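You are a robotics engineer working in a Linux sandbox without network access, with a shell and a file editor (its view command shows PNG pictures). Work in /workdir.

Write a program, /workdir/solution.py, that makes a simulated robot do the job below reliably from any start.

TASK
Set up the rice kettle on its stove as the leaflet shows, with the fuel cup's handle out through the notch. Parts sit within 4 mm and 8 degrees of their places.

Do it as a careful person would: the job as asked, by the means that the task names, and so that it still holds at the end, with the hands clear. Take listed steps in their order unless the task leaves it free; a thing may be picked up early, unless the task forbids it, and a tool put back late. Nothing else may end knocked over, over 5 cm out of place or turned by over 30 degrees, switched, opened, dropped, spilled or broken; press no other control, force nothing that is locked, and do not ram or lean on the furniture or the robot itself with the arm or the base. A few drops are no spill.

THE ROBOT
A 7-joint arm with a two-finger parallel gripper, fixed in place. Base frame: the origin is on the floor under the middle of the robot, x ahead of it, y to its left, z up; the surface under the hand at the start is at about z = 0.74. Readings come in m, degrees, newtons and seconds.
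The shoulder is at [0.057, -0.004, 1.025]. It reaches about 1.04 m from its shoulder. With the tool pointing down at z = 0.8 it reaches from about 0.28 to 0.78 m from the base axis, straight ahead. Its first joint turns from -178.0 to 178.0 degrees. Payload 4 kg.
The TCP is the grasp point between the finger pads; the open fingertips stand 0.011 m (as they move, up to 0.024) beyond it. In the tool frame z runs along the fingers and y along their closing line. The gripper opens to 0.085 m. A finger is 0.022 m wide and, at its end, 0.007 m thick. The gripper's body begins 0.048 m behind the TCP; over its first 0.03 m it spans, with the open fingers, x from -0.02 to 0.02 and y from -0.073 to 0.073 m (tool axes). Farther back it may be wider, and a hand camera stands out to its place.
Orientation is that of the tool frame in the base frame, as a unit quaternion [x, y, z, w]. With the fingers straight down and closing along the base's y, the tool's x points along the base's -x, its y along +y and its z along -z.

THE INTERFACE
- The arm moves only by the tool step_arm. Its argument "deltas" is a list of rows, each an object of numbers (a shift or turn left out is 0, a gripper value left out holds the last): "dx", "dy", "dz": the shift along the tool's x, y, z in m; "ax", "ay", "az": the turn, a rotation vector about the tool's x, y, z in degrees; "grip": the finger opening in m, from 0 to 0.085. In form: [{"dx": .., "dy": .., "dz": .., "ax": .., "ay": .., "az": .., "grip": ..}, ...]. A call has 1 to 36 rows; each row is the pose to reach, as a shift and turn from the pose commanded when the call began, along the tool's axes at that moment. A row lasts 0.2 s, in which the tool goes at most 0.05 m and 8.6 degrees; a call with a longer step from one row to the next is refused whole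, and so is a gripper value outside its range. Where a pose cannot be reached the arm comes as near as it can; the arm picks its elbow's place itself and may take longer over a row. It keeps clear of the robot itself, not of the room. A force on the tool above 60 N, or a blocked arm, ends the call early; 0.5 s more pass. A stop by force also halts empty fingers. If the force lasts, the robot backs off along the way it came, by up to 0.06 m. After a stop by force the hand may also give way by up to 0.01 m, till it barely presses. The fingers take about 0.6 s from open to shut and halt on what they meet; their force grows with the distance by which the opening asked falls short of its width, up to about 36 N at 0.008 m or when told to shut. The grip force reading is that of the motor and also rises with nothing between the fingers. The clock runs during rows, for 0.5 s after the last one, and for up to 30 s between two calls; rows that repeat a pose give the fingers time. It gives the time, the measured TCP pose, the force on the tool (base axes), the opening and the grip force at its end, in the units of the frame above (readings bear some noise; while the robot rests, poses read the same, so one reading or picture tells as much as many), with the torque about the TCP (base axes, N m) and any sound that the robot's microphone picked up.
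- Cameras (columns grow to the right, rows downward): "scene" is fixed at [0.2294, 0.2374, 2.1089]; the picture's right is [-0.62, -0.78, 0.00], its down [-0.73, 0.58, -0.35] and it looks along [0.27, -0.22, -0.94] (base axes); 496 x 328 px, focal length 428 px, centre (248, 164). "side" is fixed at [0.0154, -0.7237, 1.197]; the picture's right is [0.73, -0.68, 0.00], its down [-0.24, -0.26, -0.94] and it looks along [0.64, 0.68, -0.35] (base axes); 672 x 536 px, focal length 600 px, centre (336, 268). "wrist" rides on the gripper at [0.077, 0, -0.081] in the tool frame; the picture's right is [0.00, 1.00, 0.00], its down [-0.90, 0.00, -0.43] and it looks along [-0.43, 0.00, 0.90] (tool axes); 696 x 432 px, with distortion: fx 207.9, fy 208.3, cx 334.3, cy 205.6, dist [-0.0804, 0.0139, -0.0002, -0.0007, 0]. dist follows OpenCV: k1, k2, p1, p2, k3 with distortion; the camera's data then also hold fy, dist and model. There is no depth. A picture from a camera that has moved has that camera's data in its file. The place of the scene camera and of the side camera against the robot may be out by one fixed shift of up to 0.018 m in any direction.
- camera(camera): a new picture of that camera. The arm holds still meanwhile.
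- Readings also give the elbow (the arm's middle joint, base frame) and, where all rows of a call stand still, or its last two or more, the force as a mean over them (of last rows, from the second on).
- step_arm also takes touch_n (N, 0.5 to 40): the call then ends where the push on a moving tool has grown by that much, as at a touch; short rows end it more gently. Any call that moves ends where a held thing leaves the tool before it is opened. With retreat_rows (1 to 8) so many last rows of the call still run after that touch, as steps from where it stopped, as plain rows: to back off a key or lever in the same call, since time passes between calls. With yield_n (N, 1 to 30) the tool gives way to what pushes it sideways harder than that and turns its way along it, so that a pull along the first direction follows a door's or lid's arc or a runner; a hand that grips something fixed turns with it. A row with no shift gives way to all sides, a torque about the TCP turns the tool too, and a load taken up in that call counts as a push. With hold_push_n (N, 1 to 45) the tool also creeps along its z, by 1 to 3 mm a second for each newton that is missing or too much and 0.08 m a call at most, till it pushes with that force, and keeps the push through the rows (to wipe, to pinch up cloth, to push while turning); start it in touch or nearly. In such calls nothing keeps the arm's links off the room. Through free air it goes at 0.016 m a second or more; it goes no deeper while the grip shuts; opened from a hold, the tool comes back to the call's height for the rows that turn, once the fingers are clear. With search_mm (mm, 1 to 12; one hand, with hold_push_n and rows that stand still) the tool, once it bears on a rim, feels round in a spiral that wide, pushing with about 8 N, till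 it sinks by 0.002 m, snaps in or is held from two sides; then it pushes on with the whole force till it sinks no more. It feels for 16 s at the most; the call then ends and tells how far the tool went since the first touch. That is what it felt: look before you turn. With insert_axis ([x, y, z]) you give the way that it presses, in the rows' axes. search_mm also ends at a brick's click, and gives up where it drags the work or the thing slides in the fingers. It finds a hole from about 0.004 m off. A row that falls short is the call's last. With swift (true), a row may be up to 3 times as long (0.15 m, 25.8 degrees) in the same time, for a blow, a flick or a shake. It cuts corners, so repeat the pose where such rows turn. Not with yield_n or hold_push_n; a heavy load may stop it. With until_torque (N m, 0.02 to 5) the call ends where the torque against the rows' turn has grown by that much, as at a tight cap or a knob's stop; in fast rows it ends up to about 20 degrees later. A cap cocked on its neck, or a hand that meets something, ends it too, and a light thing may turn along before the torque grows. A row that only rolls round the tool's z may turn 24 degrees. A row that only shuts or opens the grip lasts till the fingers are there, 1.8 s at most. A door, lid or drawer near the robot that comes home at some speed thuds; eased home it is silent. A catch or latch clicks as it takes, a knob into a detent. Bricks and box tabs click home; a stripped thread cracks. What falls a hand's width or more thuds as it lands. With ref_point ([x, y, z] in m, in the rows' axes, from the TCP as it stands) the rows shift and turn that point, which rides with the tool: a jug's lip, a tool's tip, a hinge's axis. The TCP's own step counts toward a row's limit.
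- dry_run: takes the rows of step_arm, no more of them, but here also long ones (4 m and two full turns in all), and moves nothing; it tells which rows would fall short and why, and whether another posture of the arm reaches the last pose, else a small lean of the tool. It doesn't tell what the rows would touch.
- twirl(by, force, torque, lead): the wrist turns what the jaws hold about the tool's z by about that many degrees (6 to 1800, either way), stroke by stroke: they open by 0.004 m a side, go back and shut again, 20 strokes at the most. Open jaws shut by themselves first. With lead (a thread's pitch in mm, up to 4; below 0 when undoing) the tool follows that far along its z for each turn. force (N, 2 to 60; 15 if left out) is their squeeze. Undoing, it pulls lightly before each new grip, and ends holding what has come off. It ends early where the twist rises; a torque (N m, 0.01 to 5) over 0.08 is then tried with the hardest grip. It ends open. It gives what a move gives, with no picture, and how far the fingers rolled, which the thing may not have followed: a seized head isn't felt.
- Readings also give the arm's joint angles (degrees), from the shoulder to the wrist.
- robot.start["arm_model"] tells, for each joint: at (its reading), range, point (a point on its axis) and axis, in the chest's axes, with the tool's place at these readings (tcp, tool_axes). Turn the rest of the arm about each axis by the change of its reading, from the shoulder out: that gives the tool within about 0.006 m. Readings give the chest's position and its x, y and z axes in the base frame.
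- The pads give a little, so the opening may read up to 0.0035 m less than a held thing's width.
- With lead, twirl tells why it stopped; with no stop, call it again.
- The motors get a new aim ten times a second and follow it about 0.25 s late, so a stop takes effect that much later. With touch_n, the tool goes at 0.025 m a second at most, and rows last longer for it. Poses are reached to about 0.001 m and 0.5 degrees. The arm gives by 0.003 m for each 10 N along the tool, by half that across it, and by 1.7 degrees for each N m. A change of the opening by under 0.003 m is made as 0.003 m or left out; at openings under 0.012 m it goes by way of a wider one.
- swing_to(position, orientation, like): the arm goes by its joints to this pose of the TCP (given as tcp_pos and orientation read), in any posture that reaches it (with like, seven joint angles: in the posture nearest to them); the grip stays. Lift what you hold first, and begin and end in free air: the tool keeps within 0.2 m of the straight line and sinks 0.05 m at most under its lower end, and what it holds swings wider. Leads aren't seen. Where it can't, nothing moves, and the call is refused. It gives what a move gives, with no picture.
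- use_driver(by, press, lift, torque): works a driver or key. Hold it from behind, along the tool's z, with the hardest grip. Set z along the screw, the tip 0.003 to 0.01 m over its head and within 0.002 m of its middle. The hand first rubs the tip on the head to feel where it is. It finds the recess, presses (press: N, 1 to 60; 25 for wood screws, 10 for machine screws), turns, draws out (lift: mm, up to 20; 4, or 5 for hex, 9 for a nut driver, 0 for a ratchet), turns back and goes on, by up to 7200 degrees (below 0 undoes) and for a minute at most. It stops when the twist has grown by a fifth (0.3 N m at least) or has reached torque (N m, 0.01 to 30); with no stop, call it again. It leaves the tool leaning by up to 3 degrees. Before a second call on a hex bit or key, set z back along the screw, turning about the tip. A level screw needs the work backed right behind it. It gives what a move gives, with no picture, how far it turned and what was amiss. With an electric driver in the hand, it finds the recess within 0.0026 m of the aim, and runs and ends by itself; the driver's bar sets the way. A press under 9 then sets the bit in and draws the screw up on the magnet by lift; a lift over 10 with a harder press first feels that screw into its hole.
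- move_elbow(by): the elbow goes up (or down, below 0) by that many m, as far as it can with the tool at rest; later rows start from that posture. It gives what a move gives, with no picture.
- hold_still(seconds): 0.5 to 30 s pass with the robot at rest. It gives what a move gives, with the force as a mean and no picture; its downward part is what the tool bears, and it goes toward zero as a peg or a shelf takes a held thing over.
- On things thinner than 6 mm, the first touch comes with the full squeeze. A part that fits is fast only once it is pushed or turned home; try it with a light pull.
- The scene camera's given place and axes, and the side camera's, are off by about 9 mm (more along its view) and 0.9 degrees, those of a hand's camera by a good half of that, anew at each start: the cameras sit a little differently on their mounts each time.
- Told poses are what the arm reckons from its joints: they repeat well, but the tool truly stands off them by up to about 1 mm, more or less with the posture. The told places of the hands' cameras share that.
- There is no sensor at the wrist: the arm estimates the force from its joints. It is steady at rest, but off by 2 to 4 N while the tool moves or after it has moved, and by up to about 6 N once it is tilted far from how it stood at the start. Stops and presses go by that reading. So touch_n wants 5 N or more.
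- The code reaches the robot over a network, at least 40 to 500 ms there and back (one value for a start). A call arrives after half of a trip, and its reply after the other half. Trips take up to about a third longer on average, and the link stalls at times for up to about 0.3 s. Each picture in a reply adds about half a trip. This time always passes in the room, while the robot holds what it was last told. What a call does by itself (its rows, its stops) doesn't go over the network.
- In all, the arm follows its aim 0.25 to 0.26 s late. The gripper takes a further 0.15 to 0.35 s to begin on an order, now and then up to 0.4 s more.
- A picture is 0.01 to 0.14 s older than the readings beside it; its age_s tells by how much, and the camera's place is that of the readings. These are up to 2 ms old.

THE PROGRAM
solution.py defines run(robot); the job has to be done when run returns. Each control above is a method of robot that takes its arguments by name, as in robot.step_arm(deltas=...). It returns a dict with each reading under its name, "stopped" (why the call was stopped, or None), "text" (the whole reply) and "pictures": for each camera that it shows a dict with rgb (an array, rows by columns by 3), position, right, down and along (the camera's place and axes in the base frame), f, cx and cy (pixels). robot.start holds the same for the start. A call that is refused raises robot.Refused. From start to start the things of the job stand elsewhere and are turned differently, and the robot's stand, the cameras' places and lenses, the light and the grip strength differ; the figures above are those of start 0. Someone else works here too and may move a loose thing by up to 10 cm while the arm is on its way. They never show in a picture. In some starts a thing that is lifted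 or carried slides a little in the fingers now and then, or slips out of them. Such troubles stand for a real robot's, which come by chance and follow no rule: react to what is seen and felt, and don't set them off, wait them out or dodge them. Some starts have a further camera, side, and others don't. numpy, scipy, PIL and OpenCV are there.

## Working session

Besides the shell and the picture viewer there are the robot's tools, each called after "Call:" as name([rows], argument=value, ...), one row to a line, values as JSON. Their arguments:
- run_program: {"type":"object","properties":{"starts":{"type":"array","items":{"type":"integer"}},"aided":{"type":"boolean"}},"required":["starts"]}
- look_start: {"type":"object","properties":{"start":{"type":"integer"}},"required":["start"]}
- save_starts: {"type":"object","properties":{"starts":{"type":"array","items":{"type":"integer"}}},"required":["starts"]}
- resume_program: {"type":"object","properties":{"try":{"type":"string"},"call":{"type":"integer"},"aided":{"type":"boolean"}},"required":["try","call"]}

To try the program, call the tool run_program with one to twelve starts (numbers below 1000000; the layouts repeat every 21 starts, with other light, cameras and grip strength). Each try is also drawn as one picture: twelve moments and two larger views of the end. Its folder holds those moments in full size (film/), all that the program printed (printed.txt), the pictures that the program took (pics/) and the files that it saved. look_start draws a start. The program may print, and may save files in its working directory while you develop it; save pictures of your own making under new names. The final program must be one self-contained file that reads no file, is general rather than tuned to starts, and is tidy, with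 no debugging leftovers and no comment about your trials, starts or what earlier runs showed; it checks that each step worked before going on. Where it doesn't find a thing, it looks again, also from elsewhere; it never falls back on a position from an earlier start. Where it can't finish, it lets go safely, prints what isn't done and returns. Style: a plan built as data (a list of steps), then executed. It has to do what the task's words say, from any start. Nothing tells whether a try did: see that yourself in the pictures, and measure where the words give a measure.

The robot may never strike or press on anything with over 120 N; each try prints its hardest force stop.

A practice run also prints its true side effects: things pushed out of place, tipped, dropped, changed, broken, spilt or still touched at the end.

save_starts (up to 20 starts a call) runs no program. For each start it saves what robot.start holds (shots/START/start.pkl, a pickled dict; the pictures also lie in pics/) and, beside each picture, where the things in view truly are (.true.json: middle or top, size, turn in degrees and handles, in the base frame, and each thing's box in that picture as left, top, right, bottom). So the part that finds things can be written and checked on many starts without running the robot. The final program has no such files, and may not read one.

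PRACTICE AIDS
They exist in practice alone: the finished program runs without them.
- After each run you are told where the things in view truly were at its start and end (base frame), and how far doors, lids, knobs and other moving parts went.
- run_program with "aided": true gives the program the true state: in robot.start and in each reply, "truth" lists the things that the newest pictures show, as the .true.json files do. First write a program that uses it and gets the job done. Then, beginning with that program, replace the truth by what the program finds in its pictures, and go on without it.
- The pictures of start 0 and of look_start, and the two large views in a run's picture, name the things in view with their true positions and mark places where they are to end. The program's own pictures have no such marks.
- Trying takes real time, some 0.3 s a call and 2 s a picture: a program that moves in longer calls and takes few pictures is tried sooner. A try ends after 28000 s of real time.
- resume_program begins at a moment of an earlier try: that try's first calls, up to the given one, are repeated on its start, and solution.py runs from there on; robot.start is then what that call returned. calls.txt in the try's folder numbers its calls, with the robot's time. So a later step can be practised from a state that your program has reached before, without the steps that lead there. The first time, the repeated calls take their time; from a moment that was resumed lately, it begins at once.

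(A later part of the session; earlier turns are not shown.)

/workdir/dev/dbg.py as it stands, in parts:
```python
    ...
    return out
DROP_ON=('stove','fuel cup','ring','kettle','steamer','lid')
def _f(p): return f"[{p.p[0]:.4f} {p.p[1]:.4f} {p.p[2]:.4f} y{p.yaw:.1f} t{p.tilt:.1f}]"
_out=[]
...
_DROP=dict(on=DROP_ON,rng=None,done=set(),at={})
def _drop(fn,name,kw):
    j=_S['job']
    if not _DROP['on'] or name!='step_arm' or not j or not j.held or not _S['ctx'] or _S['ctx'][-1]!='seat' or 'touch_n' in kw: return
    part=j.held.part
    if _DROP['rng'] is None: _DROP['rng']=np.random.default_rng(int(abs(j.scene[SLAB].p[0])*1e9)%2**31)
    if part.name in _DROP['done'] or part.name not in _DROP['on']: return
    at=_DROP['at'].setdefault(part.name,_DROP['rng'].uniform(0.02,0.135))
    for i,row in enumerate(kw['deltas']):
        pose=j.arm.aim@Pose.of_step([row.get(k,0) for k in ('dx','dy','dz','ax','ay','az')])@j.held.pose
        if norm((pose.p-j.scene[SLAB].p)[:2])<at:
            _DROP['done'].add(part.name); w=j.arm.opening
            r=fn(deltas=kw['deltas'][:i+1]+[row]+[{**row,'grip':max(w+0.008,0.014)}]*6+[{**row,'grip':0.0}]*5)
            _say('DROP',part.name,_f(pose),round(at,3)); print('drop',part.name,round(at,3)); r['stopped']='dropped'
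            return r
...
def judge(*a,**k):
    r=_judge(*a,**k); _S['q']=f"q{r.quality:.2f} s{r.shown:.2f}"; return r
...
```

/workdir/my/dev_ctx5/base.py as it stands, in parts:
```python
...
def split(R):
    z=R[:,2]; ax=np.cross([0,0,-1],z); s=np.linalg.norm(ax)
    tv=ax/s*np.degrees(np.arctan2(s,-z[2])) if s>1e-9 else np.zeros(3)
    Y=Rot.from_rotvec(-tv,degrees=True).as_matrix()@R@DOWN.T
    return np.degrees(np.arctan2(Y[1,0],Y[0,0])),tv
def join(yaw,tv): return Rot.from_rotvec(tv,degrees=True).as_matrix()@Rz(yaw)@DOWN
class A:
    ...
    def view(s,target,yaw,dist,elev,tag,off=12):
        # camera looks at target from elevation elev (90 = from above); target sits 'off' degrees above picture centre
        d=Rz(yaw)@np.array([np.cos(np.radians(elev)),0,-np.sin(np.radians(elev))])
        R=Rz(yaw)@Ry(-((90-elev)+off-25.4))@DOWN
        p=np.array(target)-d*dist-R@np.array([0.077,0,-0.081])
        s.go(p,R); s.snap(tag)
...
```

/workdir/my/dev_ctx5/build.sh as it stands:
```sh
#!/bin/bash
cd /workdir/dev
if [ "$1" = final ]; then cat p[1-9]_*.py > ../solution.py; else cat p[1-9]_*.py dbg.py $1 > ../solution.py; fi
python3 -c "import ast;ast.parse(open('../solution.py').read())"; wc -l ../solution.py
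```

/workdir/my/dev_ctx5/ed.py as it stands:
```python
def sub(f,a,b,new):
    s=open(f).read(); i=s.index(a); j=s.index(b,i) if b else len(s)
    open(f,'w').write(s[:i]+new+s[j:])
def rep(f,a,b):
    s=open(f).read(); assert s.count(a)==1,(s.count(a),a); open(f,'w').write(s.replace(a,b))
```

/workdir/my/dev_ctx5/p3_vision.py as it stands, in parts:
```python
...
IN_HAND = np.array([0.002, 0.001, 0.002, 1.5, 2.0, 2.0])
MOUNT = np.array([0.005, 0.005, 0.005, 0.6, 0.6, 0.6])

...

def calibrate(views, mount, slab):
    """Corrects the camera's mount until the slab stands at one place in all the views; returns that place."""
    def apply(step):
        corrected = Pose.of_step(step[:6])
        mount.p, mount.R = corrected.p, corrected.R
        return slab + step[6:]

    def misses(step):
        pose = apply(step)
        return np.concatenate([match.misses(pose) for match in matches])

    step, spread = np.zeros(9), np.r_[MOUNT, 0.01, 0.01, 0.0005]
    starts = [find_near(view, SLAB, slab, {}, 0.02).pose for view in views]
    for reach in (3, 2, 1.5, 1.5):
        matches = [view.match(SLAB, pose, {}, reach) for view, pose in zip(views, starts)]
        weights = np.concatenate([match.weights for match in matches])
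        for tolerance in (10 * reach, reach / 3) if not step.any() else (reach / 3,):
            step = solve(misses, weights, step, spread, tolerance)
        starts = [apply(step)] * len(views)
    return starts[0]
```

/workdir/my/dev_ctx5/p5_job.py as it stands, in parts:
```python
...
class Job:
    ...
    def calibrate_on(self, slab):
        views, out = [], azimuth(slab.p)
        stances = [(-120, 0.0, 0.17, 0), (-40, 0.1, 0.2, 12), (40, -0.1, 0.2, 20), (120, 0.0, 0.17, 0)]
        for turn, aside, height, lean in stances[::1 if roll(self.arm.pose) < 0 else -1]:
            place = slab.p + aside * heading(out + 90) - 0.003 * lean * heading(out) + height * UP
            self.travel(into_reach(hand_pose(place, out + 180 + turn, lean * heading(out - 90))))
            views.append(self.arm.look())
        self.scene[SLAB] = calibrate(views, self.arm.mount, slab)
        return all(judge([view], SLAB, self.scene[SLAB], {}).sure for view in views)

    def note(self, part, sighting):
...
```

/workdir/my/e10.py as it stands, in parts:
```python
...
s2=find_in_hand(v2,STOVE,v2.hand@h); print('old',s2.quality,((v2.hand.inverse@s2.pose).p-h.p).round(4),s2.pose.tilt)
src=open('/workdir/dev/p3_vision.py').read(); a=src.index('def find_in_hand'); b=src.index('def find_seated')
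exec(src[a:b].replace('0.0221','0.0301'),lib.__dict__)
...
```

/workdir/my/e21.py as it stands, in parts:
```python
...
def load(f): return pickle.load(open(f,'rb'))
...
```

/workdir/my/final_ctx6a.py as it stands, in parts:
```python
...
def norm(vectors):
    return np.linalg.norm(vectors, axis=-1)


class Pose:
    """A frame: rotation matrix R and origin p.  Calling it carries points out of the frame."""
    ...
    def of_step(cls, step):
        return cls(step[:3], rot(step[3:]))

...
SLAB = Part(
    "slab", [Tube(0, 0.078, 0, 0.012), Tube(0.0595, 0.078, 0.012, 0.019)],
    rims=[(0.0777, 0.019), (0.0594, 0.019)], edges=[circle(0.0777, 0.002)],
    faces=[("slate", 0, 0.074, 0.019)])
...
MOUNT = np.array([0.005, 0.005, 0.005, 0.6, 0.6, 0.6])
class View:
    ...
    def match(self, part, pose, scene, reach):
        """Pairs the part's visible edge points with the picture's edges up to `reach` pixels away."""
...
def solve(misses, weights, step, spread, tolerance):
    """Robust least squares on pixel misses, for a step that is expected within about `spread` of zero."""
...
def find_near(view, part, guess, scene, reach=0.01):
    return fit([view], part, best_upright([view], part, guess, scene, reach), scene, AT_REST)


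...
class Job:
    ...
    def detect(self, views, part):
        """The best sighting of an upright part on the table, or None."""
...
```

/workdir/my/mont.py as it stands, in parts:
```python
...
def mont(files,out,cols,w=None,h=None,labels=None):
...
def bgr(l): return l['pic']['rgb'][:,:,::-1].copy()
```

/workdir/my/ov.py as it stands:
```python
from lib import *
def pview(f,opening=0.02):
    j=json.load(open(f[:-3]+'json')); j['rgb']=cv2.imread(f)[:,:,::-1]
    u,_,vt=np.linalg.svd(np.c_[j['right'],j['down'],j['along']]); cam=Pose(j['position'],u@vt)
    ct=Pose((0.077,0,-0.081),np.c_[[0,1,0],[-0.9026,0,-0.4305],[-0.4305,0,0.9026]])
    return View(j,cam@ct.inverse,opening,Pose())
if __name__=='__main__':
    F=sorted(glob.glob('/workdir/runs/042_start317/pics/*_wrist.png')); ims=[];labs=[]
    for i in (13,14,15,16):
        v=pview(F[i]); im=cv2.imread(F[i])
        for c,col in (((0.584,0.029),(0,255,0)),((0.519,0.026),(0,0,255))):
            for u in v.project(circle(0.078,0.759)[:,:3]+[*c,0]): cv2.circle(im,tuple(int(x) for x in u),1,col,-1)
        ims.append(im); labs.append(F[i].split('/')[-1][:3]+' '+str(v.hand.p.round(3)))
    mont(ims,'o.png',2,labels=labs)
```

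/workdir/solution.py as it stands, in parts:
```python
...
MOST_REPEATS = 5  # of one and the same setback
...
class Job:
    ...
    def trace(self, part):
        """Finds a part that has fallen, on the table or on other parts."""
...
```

View /workdir/my/o.png

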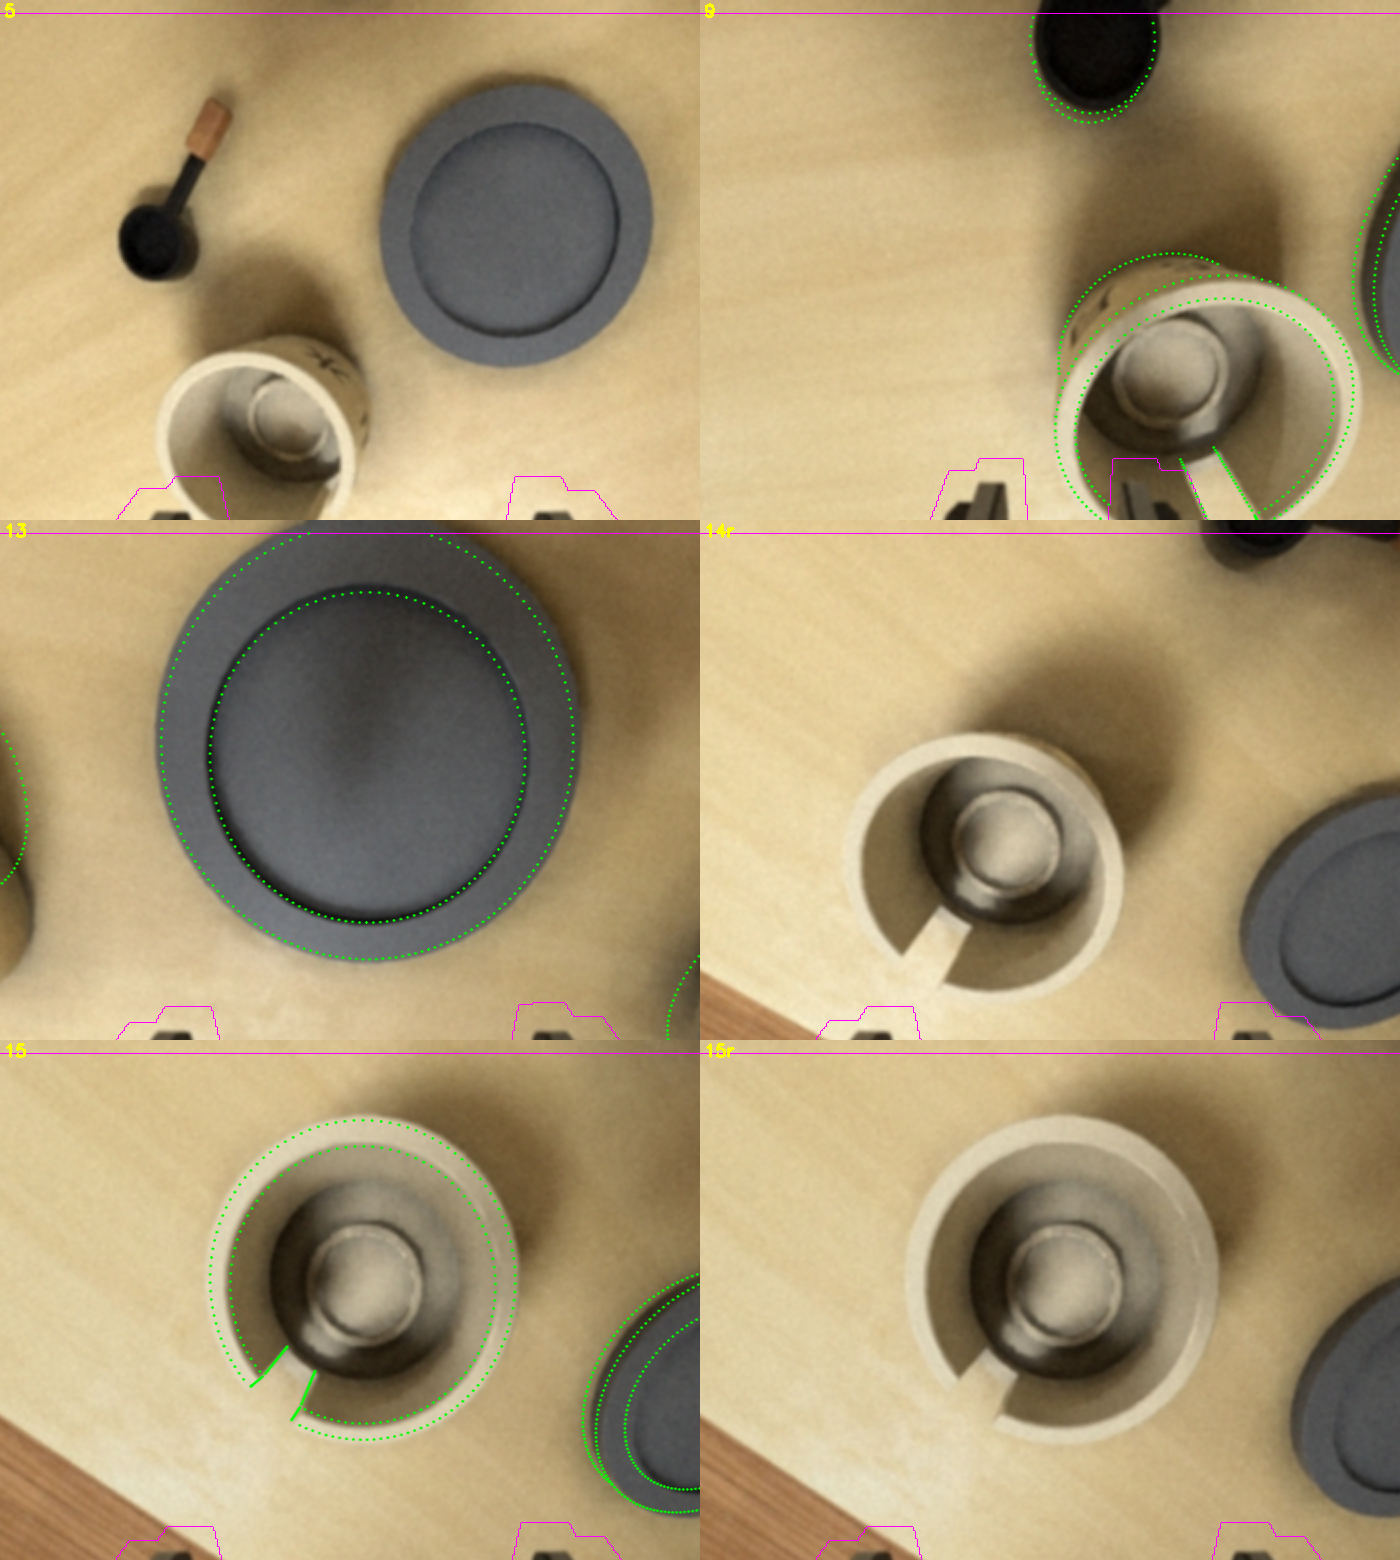

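```bash
cd /workdir/my; cat > e24.py <<'EOF'
# calibration data of every whole try: the four pictures, from pics/
from ov import *
import sys,re
def cases(pat='0[1-5]*'):
    for d in sorted(glob.glob(f'/workdir/runs/{pat}_start*')):
        n=int(d.split('/')[-1][:3])
        if n not in (15,39,40,41,42,43,51,52,53) and n<54: continue
        F=sorted(glob.glob(d+'/pics/*_wrist.png'))
        if len(F)>=12: yield d.split('/')[-1],F
def views(F,idx,mount):
    out=[]
    for i in idx: v=pview(F[i],0.085); v.mount=mount; out.append(v)
    return out
def first_slab(F):
    vs=views(F,(1,2,3,4),Pose())
    class R: start=dict(tcp_pos=[0,0,0],orientation=[0,1,0,0])
    j=Job(R); return j.detect(vs,SLAB).pose
def cal_from(vs,mount,slab,z0):
    def apply(step):
        c=Pose.of_step(step[:6]); mount.p,mount.R=c.p,c.R; return slab+step[6:]
    def misses(step):
        pose=apply(step); return np.concatenate([m.misses(pose) for m in matches])
    step,spread=np.zeros(9),np.r_[MOUNT,0.01,0.01,0.0005]; step[2]=z0; apply(step)
    starts=[find_near(v,SLAB,slab,{},0.02).pose for v in vs]
    for k,reach in enumerate((3,2,1.5,1.5)):
        matches=[v.match(SLAB,p,{},reach) for v,p in zip(vs,starts)]
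        w=np.concatenate([m.weights for m in matches])
        for tol in (10*reach,reach/3) if k==0 else (reach/3,): step=solve(misses,w,step,spread,tol)
        starts=[apply(step)]*len(vs)
    return step,judge(vs,SLAB,starts[0],{}).quality
if __name__=='__main__':
    part=int(sys.argv[1]); res={}
    for k,(n,F) in enumerate(cases()):
        if k%2!=part: continue
        slab=first_slab(F); mount=Pose(); vs=views(F,(5,6,7,8),mount)
        res[n]=(slab,[cal_from(vs,mount,slab,z) for z in (0,-0.008,0.008)])
        r=res[n][1]; zs=[s[2]*1e3 for s,q in r]
        if np.ptp(zs)>1.0 or max(q for s,q in r)<0.6: print(n,' | '.join(f"{(s[:3]*1e3).round(1)} q{q:.2f}" for s,q in r),flush=True)
    pickle.dump(res,open(f'cal{part}.pkl','wb'))
    print(len(res),'z',np.percentile([max(r[1],key=lambda x:x[1])[0][2]*1e3 for r in res.values()],[0,10,50,90,100]).round(1),'q',np.percentile([max(x[1] for x in r[1]) for r in res.values()],[0,10,50,90,100]).round(2))
EOF
export OMP_NUM_THREADS=1 OPENBLAS_NUM_THREADS=1; (timeout 570 python3 e24.py 0 > a.txt 2>&1 &  timeout 570 python3 e24.py 1 > b.txt 2>&1; wait); cat a.txt b.txt
```

```text
015_start26 [ 5.4  4.6 -8.2] q0.83 | [ 5.4  4.6 -8.2] q0.83 | [ 7.   5.3 -4.6] q0.57
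039_start40 [-0.1 -0.4 -1.7] q0.84 | [-0.6  0.4 12.3] q0.24 | [-0.1 -0.4 -1.7] q0.84
040_start52 [-2.4  2.3 -1.1] q0.83 | [-1.9 -0.5  9.5] q0.32 | [-2.4  2.3 -1.1] q0.83
051_start3002 [-2.6  1.6 -2.1] q0.86 | [-2.3 -0.5  3.2] q0.46 | [-2.6  1.6 -2.1] q0.86
48 z [-12.5  -7.9  -2.3   4.2  10.2] q [0.78 0.8  0.82 0.85 0.86]
015_start22 [-0.8  4.1  1.1] q0.84 | [ 0.1  2.  11.4] q0.26 | [-0.8  4.1  1.1] q0.84
015_start29 [ 4.4  1.7 11.3] q0.43 | [4.2 1.3 2.8] q0.28 | [ 2.   0.4 16.6] q0.82
040_start47 [-7.5 -0.5 -2.4] q0.82 | [-4.5 -3.1  6.5] q0.30 | [-7.5 -0.5 -2.4] q0.82
041_start77 [-0.2 -1.4 -4.4] q0.80 | [-1.2 -3.   3.2] q0.34 | [-0.2 -1.4 -4.4] q0.80
043_start2177 [-3.  -2.1 -4. ] q0.84 | [-3.6 -0.8  7. ] q0.24 | [-3.  -2.1 -3.9] q0.84
051_start3007 [-6.1  1.3 -2. ] q0.83 | [-5.5 -1.3  7.5] q0.29 | [-6.   1.3 -2. ] q0.83
052_start3015 [ 3.6 -2.9 12.8] q0.83 | [ 5.  -0.2  6.7] q0.45 | [ 4.  -4.2 19.3] q0.34
052_start3017 [-0.3  5.7 -7.2] q0.84 | [-0.3  5.7 -7.2] q0.84 | [ 4.6  4.4 -1.6] q0.46
053_start4001 [-0.5  1.6 -1.4] q0.77 | [ 0.1 -1.8  9. ] q0.35 | [-0.6  1.6 -1.4] q0.77
053_start4007 [ 0.1 -2.4  5.6] q0.50 | [ 2.2 -1.2 11.3] q0.82 | [ 2.2 -1.1 11.4] q0.82
48 z [-11.8  -5.2   0.5   6.1  16.6] q [0.77 0.79 0.83 0.84 0.86]
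```

```bash
cd /workdir/dev; python3 - <<'EOF'
from ed import *
sub('p3_vision.py','def calibrate(views, mount, slab):',None,'''def calibrate(views, mount, slab):
    """Corrects the camera's mount until the slab stands at one place in all the views; returns its sighting."""
    def apply(step):
        corrected = Pose.of_step(step[:6])
        mount.p, mount.R = corrected.p, corrected.R
        return slab + step[6:]

    def settle(depth):
        """The fit that begins with the camera this far along its view; it only finds edges that are near."""
        def misses(step):
            pose = apply(step)
            return np.concatenate([match.misses(pose) for match in matches])

        step = np.r_[0.0, 0.0, depth, np.zeros(6)]
        poses = [find_near(view, SLAB, apply(step), {}, 0.02).pose for view in views]
        for reach, tolerance in ((3, 30), (3, 1), (2, 0.7), (1.5, 0.5), (1.5, 0.5)):
            matches = [view.match(SLAB, pose, {}, reach) for view, pose in zip(views, poses)]
            weights = np.concatenate([match.weights for match in matches])
            step = solve(misses, weights, step, np.r_[MOUNT, 0.01, 0.01, 0.0005], tolerance)
            poses = [apply(step)] * len(views)
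        return step

    steps = [settle(depth) for depth in np.linspace(-0.018, 0.018, 7)]
    return judge(views, SLAB, apply(max(steps, key=lambda step: judge(views, SLAB, apply(step), {}).quality)), {})


''')
rep('p3_vision.py','MOUNT = np.array([0.005, 0.005, 0.005,','MOUNT = np.array([0.005, 0.005, 0.008,')
rep('p5_job.py','''        self.scene[SLAB] = calibrate(views, self.arm.mount, slab)
        return all(judge([view], SLAB, self.scene[SLAB], {}).sure for view in views)
''','''        seen = calibrate(views, self.arm.mount, slab)
        self.scene[SLAB] = seen.pose
        return seen.quality > 0.6 and all(judge([view], SLAB, seen.pose, {}).sure for view in views)
''')
EOF
git -C /workdir status 2>/dev/null | head -1; tail -5 p3_vision.py; head -4 p4_arm.py; cd ../my; cat > e25.py <<'EOF'
from e24 import *
import time
part=int(sys.argv[1]); old=pickle.load(open(f'cal{part}.pkl','rb')); Q=[];D=[];t=time.time()
for n,F in cases():
    if n not in old: continue
    mount=Pose(); vs=views(F,(5,6,7,8),mount); seen=calibrate(vs,mount,old[n][0])
    s,q=max(old[n][1],key=lambda x:x[1]); d=norm(mount.p-s[:3])*1e3; Q.append(seen.quality); D.append(d)
    if d>0.5 or seen.quality<q-0.02: print(n,(mount.p*1e3).round(1),round(seen.quality,2),(s[:3]*1e3).round(1),round(q,2),flush=True)
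print(len(Q),min(Q),max(D),(time.time()-t)/len(Q))
EOF
export OMP_NUM_THREADS=1 OPENBLAS_NUM_THREADS=1; (timeout 570 python3 e25.py 0 > a.txt 2>&1 &  timeout 570 python3 e25.py 1 > b.txt 2>&1; wait); cat a.txt b.txt
```

```text
    steps = [settle(depth) for depth in np.linspace(-0.018, 0.018, 7)]
    return judge(views, SLAB, apply(max(steps, key=lambda step: judge(views, SLAB, apply(step), {}).quality)), {})


# ------------------------------------------------------------------------------------------ the arm

BASE_AXIS = np.array([0.06, 0.0, 0.0])
SHOULDER = np.array([0.06, 0.0, 1.025])
48 0.7774073726182217 0.20505648909614008 2.198781803250313
48 0.7680825817430561 0.2885041092300181 2.184670920173327
```

```bash
cd /workdir/dev; ./build.sh final; cp ../solution.py ../my/final_ctx6b.py; python3 - <<'EOF'
from ed import *
rep('dbg.py',"DROP_ON=('stove','fuel cup','ring','kettle','steamer','lid')\n","DROP_ON=('ring','kettle','steamer','lid')\nif DROP_ON: MOST_REPEATS=2\n")
rep('dbg.py',"    if _DROP['rng'] is None: _DROP['rng']=np.random.default_rng(int(abs(j.scene[SLAB].p[0])*1e9)%2**31)\n",
"""    if _DROP['rng'] is None:
        _DROP['rng']=np.random.default_rng(int(abs(j.scene[SLAB].p[0])*1e9)%2**31)
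        _DROP['on']=_DROP['on'][_DROP['rng'].integers(max(1,len(_DROP['on'])-1)):]
""")
rep('dbg.py',"[{**row,'grip':max(w+0.008,0.014)}]*6+[{**row,'grip':0.0}]*5)","[{**row,'grip':max(w+0.008,0.016)}]*8+[{**row,'grip':0.0}]*5)")
EOF
./build.sh
cat > ../my/drops.py <<'EOF'
import sys,glob,pickle,re
from mont import *
KEY={'fuel':'cup','ring':'ring','kettle':'rice kettle','steamer':'insert','lid':'lid','stove':'clay'}
def drops(pat):
    for d in sorted(glob.glob(f'/workdir/runs/{pat}_start*')):
        n=d.split('/')[-1]; L=load(n); T=open(d+'/trace.txt').read().split('\n')
        for k,l in enumerate(T):
            if ' DROP ' in l:
                part=l.split()[3]; pics=[int(x.split()[3]) for x in T[k:] if '  pic ' in x and x.split()[-1].endswith('trace')][:3]
                if pics:
                    t=[x for i in pics for x in L[i]['truth'] if KEY[part] in x['name']]
                    yield n,part,l.split()[-1],pics,t[0] if t else None,L
if __name__=='__main__':
    ims=[];labs=[]
    for n,part,at,pics,t,L in drops(sys.argv[1]):
        print(n,part,at,pics,t and (t['centre'],t['tilt']))
        ims.append(bgr(L[pics[1]])[0:250,190:490]); labs.append(f"{n[-4:]} {part} {t and t['tilt']}")
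    mont(ims,'o.png',5,labels=labs,w=276,h=230)
EOF
```

```text
1574 ../solution.py
1689 ../solution.py
```

Call:
run_program(starts=[4007,4008,4009,4010,4011,4012,4013,4014,4015,4016,4017,4018], aided=true)

```text
start 4007: the program ran to its end; ended at 790 s after 399 calls; force stops 0; side effects: ks plate was dropped, not set down; ks lid was dropped, not set down; picture: runs/054_start4007/film.png
truly, at the start (base frame, m): round stove slab middle [0.502, 0.103, 0.749], turned 179.0 degrees; clay stove middle [0.455, 0.282, 0.78], turned -73.0 degrees; iron fuel cup middle [0.615, 0.277, 0.753], turned 29.0 degrees; blue fuel block middle [0.785, -0.045, 0.755], turned 102.0 degrees; iron stove ring middle [0.731, 0.102, 0.749], turned -32.0 degrees; flanged rice kettle middle [0.458, -0.121, 0.776], turned -9.0 degrees; steamer insert middle [0.667, -0.227, 0.755], turned -69.0 degrees; wooden kettle lid middle [0.625, -0.077, 0.761], turned 33.0 degrees
truly, at the end (base frame, m): round stove slab middle [0.502, 0.103, 0.749], turned 179.0 degrees; clay stove middle [0.502, 0.104, 0.792], turned -91.0 degrees; iron fuel cup middle [0.468, 0.104, 0.773], turned -90.0 degrees; blue fuel block middle [0.503, 0.104, 0.783], turned 115.0 degrees; iron stove ring middle [0.503, 0.105, 0.833], turned -22.0 degrees; flanged rice kettle middle [0.503, 0.104, 0.848], turned 36.0 degrees; steamer insert middle [0.503, 0.104, 0.861], turned -7.0 degrees; wooden kettle lid middle [0.597, -0.029, 0.761], turned -74.0 degrees
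drop kettle 0.061
Setback: the arm was stopped: dropped.
drop steamer 0.095
Setback: the steamer slipped out of the fingers.
drop lid 0.058
Setback: the lid slipped out of the fingers.
Setback: the fallen lid could not be measured.
Setback: the fallen lid could not be measured.
Not finished. Not in place: lid

start 4008: the program ran to its end; ended at 451 s after 245 calls; force stops 0; side effects: none; picture: runs/054_start4008/film.png
truly, at the start (base frame, m): round stove slab middle [0.433, -0.185, 0.749], turned 124.0 degrees; clay stove middle [0.633, 0.124, 0.78], turned 85.0 degrees; iron fuel cup middle [0.517, -0.031, 0.753], turned 84.0 degrees; blue fuel block middle [0.585, -0.268, 0.755], turned -69.0 degrees; iron stove ring middle [0.566, 0.313, 0.749], turned 11.0 degrees; flanged rice kettle middle [0.762, -0.015, 0.776], turned 87.0 degrees; steamer insert middle [0.823, -0.4, 0.755], turned -168.0 degrees; wooden kettle lid middle [0.729, -0.279, 0.761], turned 175.0 degrees
truly, at the end (base frame, m): round stove slab middle [0.433, -0.185, 0.749], turned 124.0 degrees; clay stove middle [0.432, -0.186, 0.792], turned -90.0 degrees; iron fuel cup middle [0.398, -0.185, 0.773], turned -90.0 degrees; blue fuel block middle [0.432, -0.184, 0.783], turned -69.0 degrees; iron stove ring middle [0.431, -0.186, 0.833], turned -50.0 degrees; flanged rice kettle middle [0.432, -0.185, 0.848], turned 41.0 degrees; steamer insert middle [0.536, -0.33, 0.755], turned -104.0 degrees; wooden kettle lid middle [0.729, -0.279, 0.761], turned 175.0 degrees
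drop kettle 0.112
Setback: the kettle slipped out of the fingers.
drop steamer 0.063
Setback: the steamer slipped out of the fingers.
Setback: the steamer slipped out of the fingers.
Not finished. Not in place: steamer, lid

start 4009: the program ran to its end; ended at 536 s after 282 calls; force stops 0; side effects: none; picture: runs/054_start4009/film.png
truly, at the start (base frame, m): round stove slab middle [0.708, -0.106, 0.749], turned -4.0 degrees; clay stove middle [0.47, -0.01, 0.78], turned 129.0 degrees; iron fuel cup middle [0.549, 0.175, 0.753], turned -170.0 degrees; blue fuel block middle [0.741, -0.479, 0.755], turned -72.0 degrees; iron stove ring middle [0.734, 0.149, 0.749], turned -120.0 degrees; flanged rice kettle middle [0.507, -0.213, 0.776], turned 87.0 degrees; steamer insert middle [0.541, -0.457, 0.755], turned -83.0 degrees; wooden kettle lid middle [0.707, -0.303, 0.761], turned -134.0 degrees
truly, at the end (base frame, m): round stove slab middle [0.708, -0.106, 0.749], turned -4.0 degrees; clay stove middle [0.708, -0.105, 0.792], turned -85.0 degrees; iron fuel cup middle [0.674, -0.109, 0.773], turned -84.0 degrees; blue fuel block middle [0.708, -0.107, 0.783], turned -51.0 degrees; iron stove ring middle [0.709, -0.105, 0.833], turned -157.0 degrees; flanged rice kettle middle [0.708, -0.106, 0.848], turned 119.0 degrees; steamer insert middle [0.603, -0.263, 0.755], turned 21.0 degrees; wooden kettle lid middle [0.707, -0.303, 0.761], turned -134.0 degrees
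drop ring 0.032
Setback: the ring slipped out of the fingers.
drop kettle 0.054
Setback: the arm was stopped: dropped.
Setback: the kettle slipped out of the fingers.
drop steamer 0.074
Setback: the steamer slipped out of the fingers.
Setback: the fingers did not close on the steamer.
Setback: the fingers did not close on the steamer.
Not finished. Not in place: steamer, lid

start 4010: the program ran to its end; ended at 570 s after 265 calls; force stops 0; side effects: none; picture: runs/054_start4010/film.png
truly, at the start (base frame, m): round stove slab middle [0.453, 0.151, 0.749], turned 174.0 degrees; clay stove middle [0.5, 0.327, 0.78], turned -93.0 degrees; iron fuel cup middle [0.561, 0.495, 0.753], turned 27.0 degrees; blue fuel block middle [0.62, -0.179, 0.755], turned -151.0 degrees; iron stove ring middle [0.69, 0.281, 0.749], turned 35.0 degrees; flanged rice kettle middle [0.482, -0.067, 0.776], turned -20.0 degrees; steamer insert middle [0.754, -0.275, 0.755], turned 172.0 degrees; wooden kettle lid middle [0.697, 0.065, 0.761], turned -33.0 degrees
truly, at the end (base frame, m): round stove slab middle [0.453, 0.151, 0.749], turned 174.0 degrees; clay stove middle [0.453, 0.152, 0.792], turned -88.0 degrees; iron fuel cup middle [0.418, 0.15, 0.773], turned -86.0 degrees; blue fuel block middle [0.453, 0.152, 0.783], turned -120.0 degrees; iron stove ring middle [0.453, 0.151, 0.833], turned 21.0 degrees; flanged rice kettle middle [0.454, 0.152, 0.848], turned 8.0 degrees; steamer insert middle [0.516, 0.029, 0.756], turned -153.0 degrees; wooden kettle lid middle [0.697, 0.065, 0.761], turned -33.0 degrees
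Setback: the fingers did not close on the fuel block.
drop ring 0.048
Setback: the ring slipped out of the fingers.
drop kettle 0.021
Setback: the kettle slipped out of the fingers.
drop steamer 0.073
Setback: the steamer slipped out of the fingers.
Setback: the fingers did not close on the steamer.
Setback: the fingers did not close on the steamer.
Not finished. Not in place: steamer, lid

start 4011: the program ran to its end; ended at 1016 s after 527 calls; force stops 0; side effects: none; picture: runs/054_start4011/film.png
truly, at the start (base frame, m): round stove slab middle [0.535, 0.011, 0.749], turned -85.0 degrees; clay stove middle [0.555, 0.176, 0.78], turned -87.0 degrees; iron fuel cup middle [0.618, 0.315, 0.753], turned 109.0 degrees; blue fuel block middle [0.52, -0.262, 0.755], turned -5.0 degrees; iron stove ring middle [0.723, 0.17, 0.749], turned -60.0 degrees; flanged rice kettle middle [0.484, -0.162, 0.776], turned -173.0 degrees; steamer insert middle [0.754, -0.395, 0.755], turned 27.0 degrees; wooden kettle lid middle [0.673, -0.199, 0.761], turned 142.0 degrees
truly, at the end (base frame, m): round stove slab middle [0.535, 0.011, 0.749], turned -85.0 degrees; clay stove middle [0.535, 0.012, 0.792], turned -90.0 degrees; iron fuel cup middle [0.499, 0.011, 0.773], turned -90.0 degrees; iron stove ring middle [0.534, 0.012, 0.833], turned -67.0 degrees; flanged rice kettle middle [0.534, 0.011, 0.848], turned -157.0 degrees; steamer insert middle [0.534, 0.011, 0.861], turned 87.0 degrees; wooden kettle lid middle [0.605, -0.173, 0.761], turned -86.0 degrees
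drop steamer 0.053
Setback: the steamer slipped out of the fingers.
drop lid 0.054
Setback: the lid slipped out of the fingers.
Setback: the arm did not reach its pose.
Setback: the fallen lid could not be measured.
Setback: the fallen lid could not be measured.
Not finished. Not in place: lid

start 4012: the program ran to its end; ended at 460 s after 235 calls; force stops 0; side effects: none; picture: runs/054_start4012/film.png
truly, at the start (base frame, m): round stove slab middle [0.577, 0.066, 0.749], turned 3.0 degrees; clay stove middle [0.491, 0.268, 0.78], turned -72.0 degrees; iron fuel cup middle [0.518, 0.436, 0.753], turned 39.0 degrees; blue fuel block middle [0.431, -0.203, 0.755], turned 128.0 degrees; iron stove ring middle [0.734, 0.243, 0.749], turned -96.0 degrees; flanged rice kettle middle [0.545, -0.128, 0.776], turned -17.0 degrees; steamer insert middle [0.714, -0.358, 0.755], turned 58.0 degrees; wooden kettle lid middle [0.749, -0.099, 0.761], turned 176.0 degrees
truly, at the end (base frame, m): round stove slab middle [0.578, 0.066, 0.749], turned 3.0 degrees; clay stove middle [0.578, 0.068, 0.792], turned -90.0 degrees; iron fuel cup middle [0.543, 0.068, 0.773], turned -90.0 degrees; blue fuel block middle [0.577, 0.068, 0.783], turned 157.0 degrees; iron stove ring middle [0.578, 0.068, 0.833], turned -104.0 degrees; flanged rice kettle middle [0.579, 0.067, 0.848], turned 21.0 degrees; steamer insert middle [0.588, -0.126, 0.755], turned 122.0 degrees; wooden kettle lid middle [0.749, -0.099, 0.761], turned 176.0 degrees; leaflet middle [0.945, -0.038, 0.873], turned -93.0 degrees
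drop kettle 0.114
Setback: the kettle slipped out of the fingers.
drop steamer 0.097
Setback: the steamer slipped out of the fingers.
Setback: the steamer slipped out of the fingers.
Not finished. Not in place: steamer, lid

start 4013: the program ran to its end; ended at 347 s after 177 calls; force stops 0; side effects: none; picture: runs/054_start4013/film.png
truly, at the start (base frame, m): round stove slab middle [0.584, 0.029, 0.749], turned -74.0 degrees; clay stove middle [0.374, 0.266, 0.78], turned -12.0 degrees; iron fuel cup middle [0.669, 0.479, 0.753], turned 174.0 degrees; blue fuel block middle [0.722, -0.113, 0.755], turned -67.0 degrees; iron stove ring middle [0.699, 0.267, 0.749], turned 39.0 degrees; flanged rice kettle middle [0.457, -0.17, 0.776], turned 108.0 degrees; steamer insert middle [0.707, -0.288, 0.755], turned 157.0 degrees; wooden kettle lid middle [0.76, 0.084, 0.761], turned -178.0 degrees
truly, at the end (base frame, m): round stove slab middle [0.584, 0.029, 0.749], turned -74.0 degrees; clay stove middle [0.584, 0.029, 0.792], turned -92.0 degrees; iron fuel cup middle [0.549, 0.031, 0.773], turned -92.0 degrees; blue fuel block middle [0.584, 0.029, 0.783], turned -55.0 degrees; iron stove ring middle [0.584, 0.028, 0.833], turned 21.0 degrees; flanged rice kettle middle [0.507, -0.091, 0.795], turned 152.0 degrees; steamer insert middle [0.707, -0.288, 0.755], turned 157.0 degrees; wooden kettle lid middle [0.76, 0.084, 0.761], turned -178.0 degrees
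drop kettle 0.089
Setback: the kettle slipped out of the fingers.
Setback: no grip reaches the kettle.
Setback: no grip reaches the kettle.
Not finished. Not in place: kettle, steamer, lid

start 4014: the program ran to its end; ended at 772 s after 328 calls; force stops 0; side effects: none; picture: runs/054_start4014/film.png
truly, at the start (base frame, m): round stove slab middle [0.44, 0.129, 0.749], turned 118.0 degrees; clay stove middle [0.669, 0.151, 0.78], turned -150.0 degrees; iron fuel cup middle [0.566, 0.377, 0.753], turned -96.0 degrees; blue fuel block middle [0.602, -0.415, 0.755], turned 74.0 degrees; iron stove ring middle [0.731, 0.333, 0.749], turned 73.0 degrees; flanged rice kettle middle [0.496, -0.11, 0.776], turned -91.0 degrees; steamer insert middle [0.683, -0.261, 0.755], turned -95.0 degrees; wooden kettle lid middle [0.738, -0.061, 0.761], turned -47.0 degrees
truly, at the end (base frame, m): round stove slab middle [0.44, 0.129, 0.749], turned 118.0 degrees; clay stove middle [0.439, 0.13, 0.792], turned -86.0 degrees; iron fuel cup middle [0.405, 0.129, 0.773], turned -88.0 degrees; blue fuel block middle [0.44, 0.13, 0.783], turned 137.0 degrees; iron stove ring middle [0.438, 0.131, 0.833], turned 45.0 degrees; flanged rice kettle middle [0.51, -0.15, 0.795], turned 71.0 degrees; steamer insert middle [0.683, -0.261, 0.755], turned -95.0 degrees; wooden kettle lid middle [0.738, -0.061, 0.761], turned -47.0 degrees
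drop ring 0.044
Setback: the ring slipped out of the fingers.
drop kettle 0.038
Setback: the arm was stopped: dropped.
Setback: the kettle slipped out of the fingers.
Setback: the kettle was not found.
Setback: the kettle was not found.
Not finished. Not in place: kettle, steamer, lid

start 4015: the program ran to its end; ended at 594 s after 308 calls; force stops 0; side effects: none; picture: runs/054_start4015/film.png
truly, at the start (base frame, m): round stove slab middle [0.734, 0.004, 0.749], turned -101.0 degrees; clay stove middle [0.427, 0.035, 0.78], turned -83.0 degrees; iron fuel cup middle [0.447, 0.269, 0.753], turned -130.0 degrees; blue fuel block middle [0.678, -0.174, 0.755], turned 105.0 degrees; iron stove ring middle [0.697, 0.237, 0.749], turned 153.0 degrees; flanged rice kettle middle [0.521, -0.168, 0.776], turned 80.0 degrees; steamer insert middle [0.71, -0.317, 0.755], turned 89.0 degrees; wooden kettle lid middle [0.831, -0.3, 0.761], turned -104.0 degrees
truly, at the end (base frame, m): round stove slab middle [0.734, 0.004, 0.749], turned -101.0 degrees; clay stove middle [0.734, 0.004, 0.792], turned -89.0 degrees; iron fuel cup middle [0.699, 0.003, 0.773], turned -89.0 degrees; blue fuel block middle [0.735, 0.004, 0.783], turned 119.0 degrees; iron stove ring middle [0.735, 0.004, 0.833], turned 129.0 degrees; flanged rice kettle middle [0.661, -0.072, 0.786], turned 110.0 degrees; steamer insert middle [0.71, -0.317, 0.755], turned 89.0 degrees; wooden kettle lid middle [0.831, -0.3, 0.761], turned -104.0 degrees
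drop kettle 0.118
Setback: the kettle slipped out of the fingers.
Setback: the fallen kettle could not be measured.
Setback: the fallen kettle could not be measured.
Not finished. Not in place: kettle, steamer, lid

start 4016: the program ran to its end; ended at 1047 s after 565 calls; force stops 0; side effects: none; picture: runs/054_start4016/film.png
truly, at the start (base frame, m): round stove slab middle [0.524, -0.016, 0.749], turned 74.0 degrees; clay stove middle [0.445, 0.179, 0.78], turned 167.0 degrees; iron fuel cup middle [0.577, 0.361, 0.753], turned 5.0 degrees; blue fuel block middle [0.341, -0.069, 0.755], turned 171.0 degrees; iron stove ring middle [0.643, 0.176, 0.749], turned -172.0 degrees; flanged rice kettle middle [0.616, -0.198, 0.776], turned -91.0 degrees; steamer insert middle [0.634, -0.395, 0.755], turned 99.0 degrees; wooden kettle lid middle [0.746, -0.048, 0.761], turned -46.0 degrees; leaflet middle [0.949, 0.026, 0.873], turned -89.0 degrees
truly, at the end (base frame, m): 
Setback: the fuel cup or a part near it has been moved.
drop kettle 0.111
Setback: the kettle slipped out of the fingers.
drop steamer 0.046
Setback: the steamer slipped out of the fingers.
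drop lid 0.091
Setback: the lid slipped out of the fingers.
Setback: the lid was not found.
Setback: the fallen lid could not be measured.
Setback: the lid was not found.
Not finished. Not in place: lid

start 4017: the program ran to its end; ended at 692 s after 360 calls; force stops 0; side effects: none; picture: runs/054_start4017/film.png
truly, at the start (base frame, m): round stove slab middle [0.579, 0.0, 0.749], turned -90.0 degrees; clay stove middle [0.442, 0.183, 0.78], turned -164.0 degrees; iron fuel cup middle [0.508, 0.359, 0.753], turned 9.0 degrees; blue fuel block middle [0.596, -0.338, 0.755], turned -162.0 degrees; iron stove ring middle [0.732, 0.263, 0.749], turned 4.0 degrees; flanged rice kettle middle [0.392, -0.209, 0.776], turned -5.0 degrees; steamer insert middle [0.718, -0.325, 0.755], turned 121.0 degrees; wooden kettle lid middle [0.682, -0.164, 0.761], turned -70.0 degrees
truly, at the end (base frame, m): round stove slab middle [0.579, 0.0, 0.749], turned -90.0 degrees; clay stove middle [0.58, 0.001, 0.792], turned -94.0 degrees; iron fuel cup middle [0.545, 0.002, 0.773], turned -93.0 degrees; blue fuel block middle [0.58, 0.0, 0.783], turned -135.0 degrees; iron stove ring middle [0.58, 0.001, 0.833], turned -16.0 degrees; flanged rice kettle middle [0.5, -0.068, 0.787], turned -7.0 degrees; steamer insert middle [0.718, -0.325, 0.755], turned 121.0 degrees; wooden kettle lid middle [0.682, -0.164, 0.761], turned -70.0 degrees
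drop kettle 0.069
Setback: the arm was stopped: dropped.
Setback: the kettle slipped out of the fingers.
Setback: the kettle was not found.
Setback: the kettle was not found.
Not finished. Not in place: kettle, steamer, lid

start 4018: the program ran to its end; ended at 573 s after 306 calls; force stops 0; side effects: none; picture: runs/054_start4018/film.png
truly, at the start (base frame, m): round stove slab middle [0.64, 0.088, 0.749], turned 106.0 degrees; clay stove middle [0.393, 0.155, 0.78], turned 120.0 degrees; iron fuel cup middle [0.571, 0.385, 0.753], turned -46.0 degrees; blue fuel block middle [0.582, -0.192, 0.755], turned 43.0 degrees; iron stove ring middle [0.737, 0.369, 0.749], turned -80.0 degrees; flanged rice kettle middle [0.604, -0.087, 0.776], turned -177.0 degrees; steamer insert middle [0.533, -0.364, 0.755], turned 153.0 degrees; wooden kettle lid middle [0.754, -0.09, 0.761], turned -108.0 degrees
truly, at the end (base frame, m): round stove slab middle [0.64, 0.088, 0.749], turned 106.0 degrees; clay stove middle [0.64, 0.088, 0.792], turned -90.0 degrees; iron fuel cup middle [0.606, 0.088, 0.773], turned -90.0 degrees; blue fuel block middle [0.641, 0.088, 0.783], turned 73.0 degrees; iron stove ring middle [0.64, 0.088, 0.833], turned -95.0 degrees; flanged rice kettle middle [0.64, 0.088, 0.848], turned -151.0 degrees; steamer insert middle [0.641, 0.088, 0.861], turned -142.0 degrees; wooden kettle lid middle [0.641, 0.088, 0.899], turned -90.0 degrees; leaflet middle [0.941, 0.115, 0.873], turned -90.0 degrees
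drop kettle 0.073
Setback: the arm was stopped: dropped.
drop steamer 0.081
Setback: the steamer slipped out of the fingers.
drop lid 0.031
Setback: the lid slipped out of the fingers.
The rice kettle is set up.
```

```bash
cd /workdir/my; ls final_*; wc -l ../solution.py; python3 drops.py 054
```

```text
final_bbae.py
final_ctx6a.py
final_ctx6b.py
1689 ../solution.py
054_start4007 kettle 0.061 [56, 57, 58] ([0.503, 0.104, 0.848], 0)
054_start4007 steamer 0.095 [56, 57, 58] ([0.551, -0.062, 0.774], 32)
054_start4007 lid 0.058 [75, 76, 77] ([0.597, -0.029, 0.761], 180)
054_start4008 kettle 0.112 [43, 44, 45] ([0.54, -0.132, 0.776], 0)
054_start4008 steamer 0.063 [62, 63, 64] ([0.579, -0.388, 0.755], 0)
054_start4009 ring 0.032 [36, 37, 38] ([0.707, -0.078, 0.841], 0)
054_start4009 kettle 0.054 [56, 57, 58] ([0.62, -0.181, 0.784], 19)
054_start4009 steamer 0.074 [75, 76, 77] ([0.603, -0.263, 0.755], 180)
054_start4010 ring 0.048 [36, 37, 38] ([0.48, 0.164, 0.841], 0)
054_start4010 kettle 0.021 [56, 57, 58] ([0.454, 0.152, 0.848], 0)
054_start4010 steamer 0.073 [68, 69, 70] ([0.516, 0.029, 0.756], 142)
054_start4011 steamer 0.053 [53, 54, 55] ([0.54, -0.018, 0.899], 0)
054_start4011 lid 0.054 [73, 74, 75] ([0.605, -0.173, 0.761], 180)
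054_start4012 kettle 0.114 [40, 41, 42] ([0.562, -0.049, 0.784], 19)
054_start4012 steamer 0.097 [59, 60, 61] ([0.595, -0.22, 0.755], 0)
054_start4013 kettle 0.089 [43, 44, 45] ([0.507, -0.091, 0.795], 108)
054_start4014 ring 0.044 [33, 34, 35] ([0.461, 0.147, 0.841], 0)
054_start4014 kettle 0.038 [53, 54, 55] ([0.51, -0.15, 0.795], 108)
054_start4015 kettle 0.118 [40, 41, 42] ([0.661, -0.072, 0.786], 39)
054_start4016 kettle 0.111 [42, 43, 44] ([0.583, -0.113, 0.784], 21)
054_start4016 steamer 0.046 [58, 59, 60] ([0.533, -0.044, 0.899], 0)
054_start4016 lid 0.091 [78, 79, 80] None
054_start4017 kettle 0.069 [41, 42, 43] ([0.5, -0.068, 0.787], 40)
054_start4018 kettle 0.073 [56, 57, 58] ([0.641, 0.088, 0.848], 0)
054_start4018 steamer 0.081 [56, 57, 58] ([0.538, -0.211, 0.755], 0)
054_start4018 lid 0.031 [75, 76, 77] ([0.656, 0.063, 0.905], 0)
```

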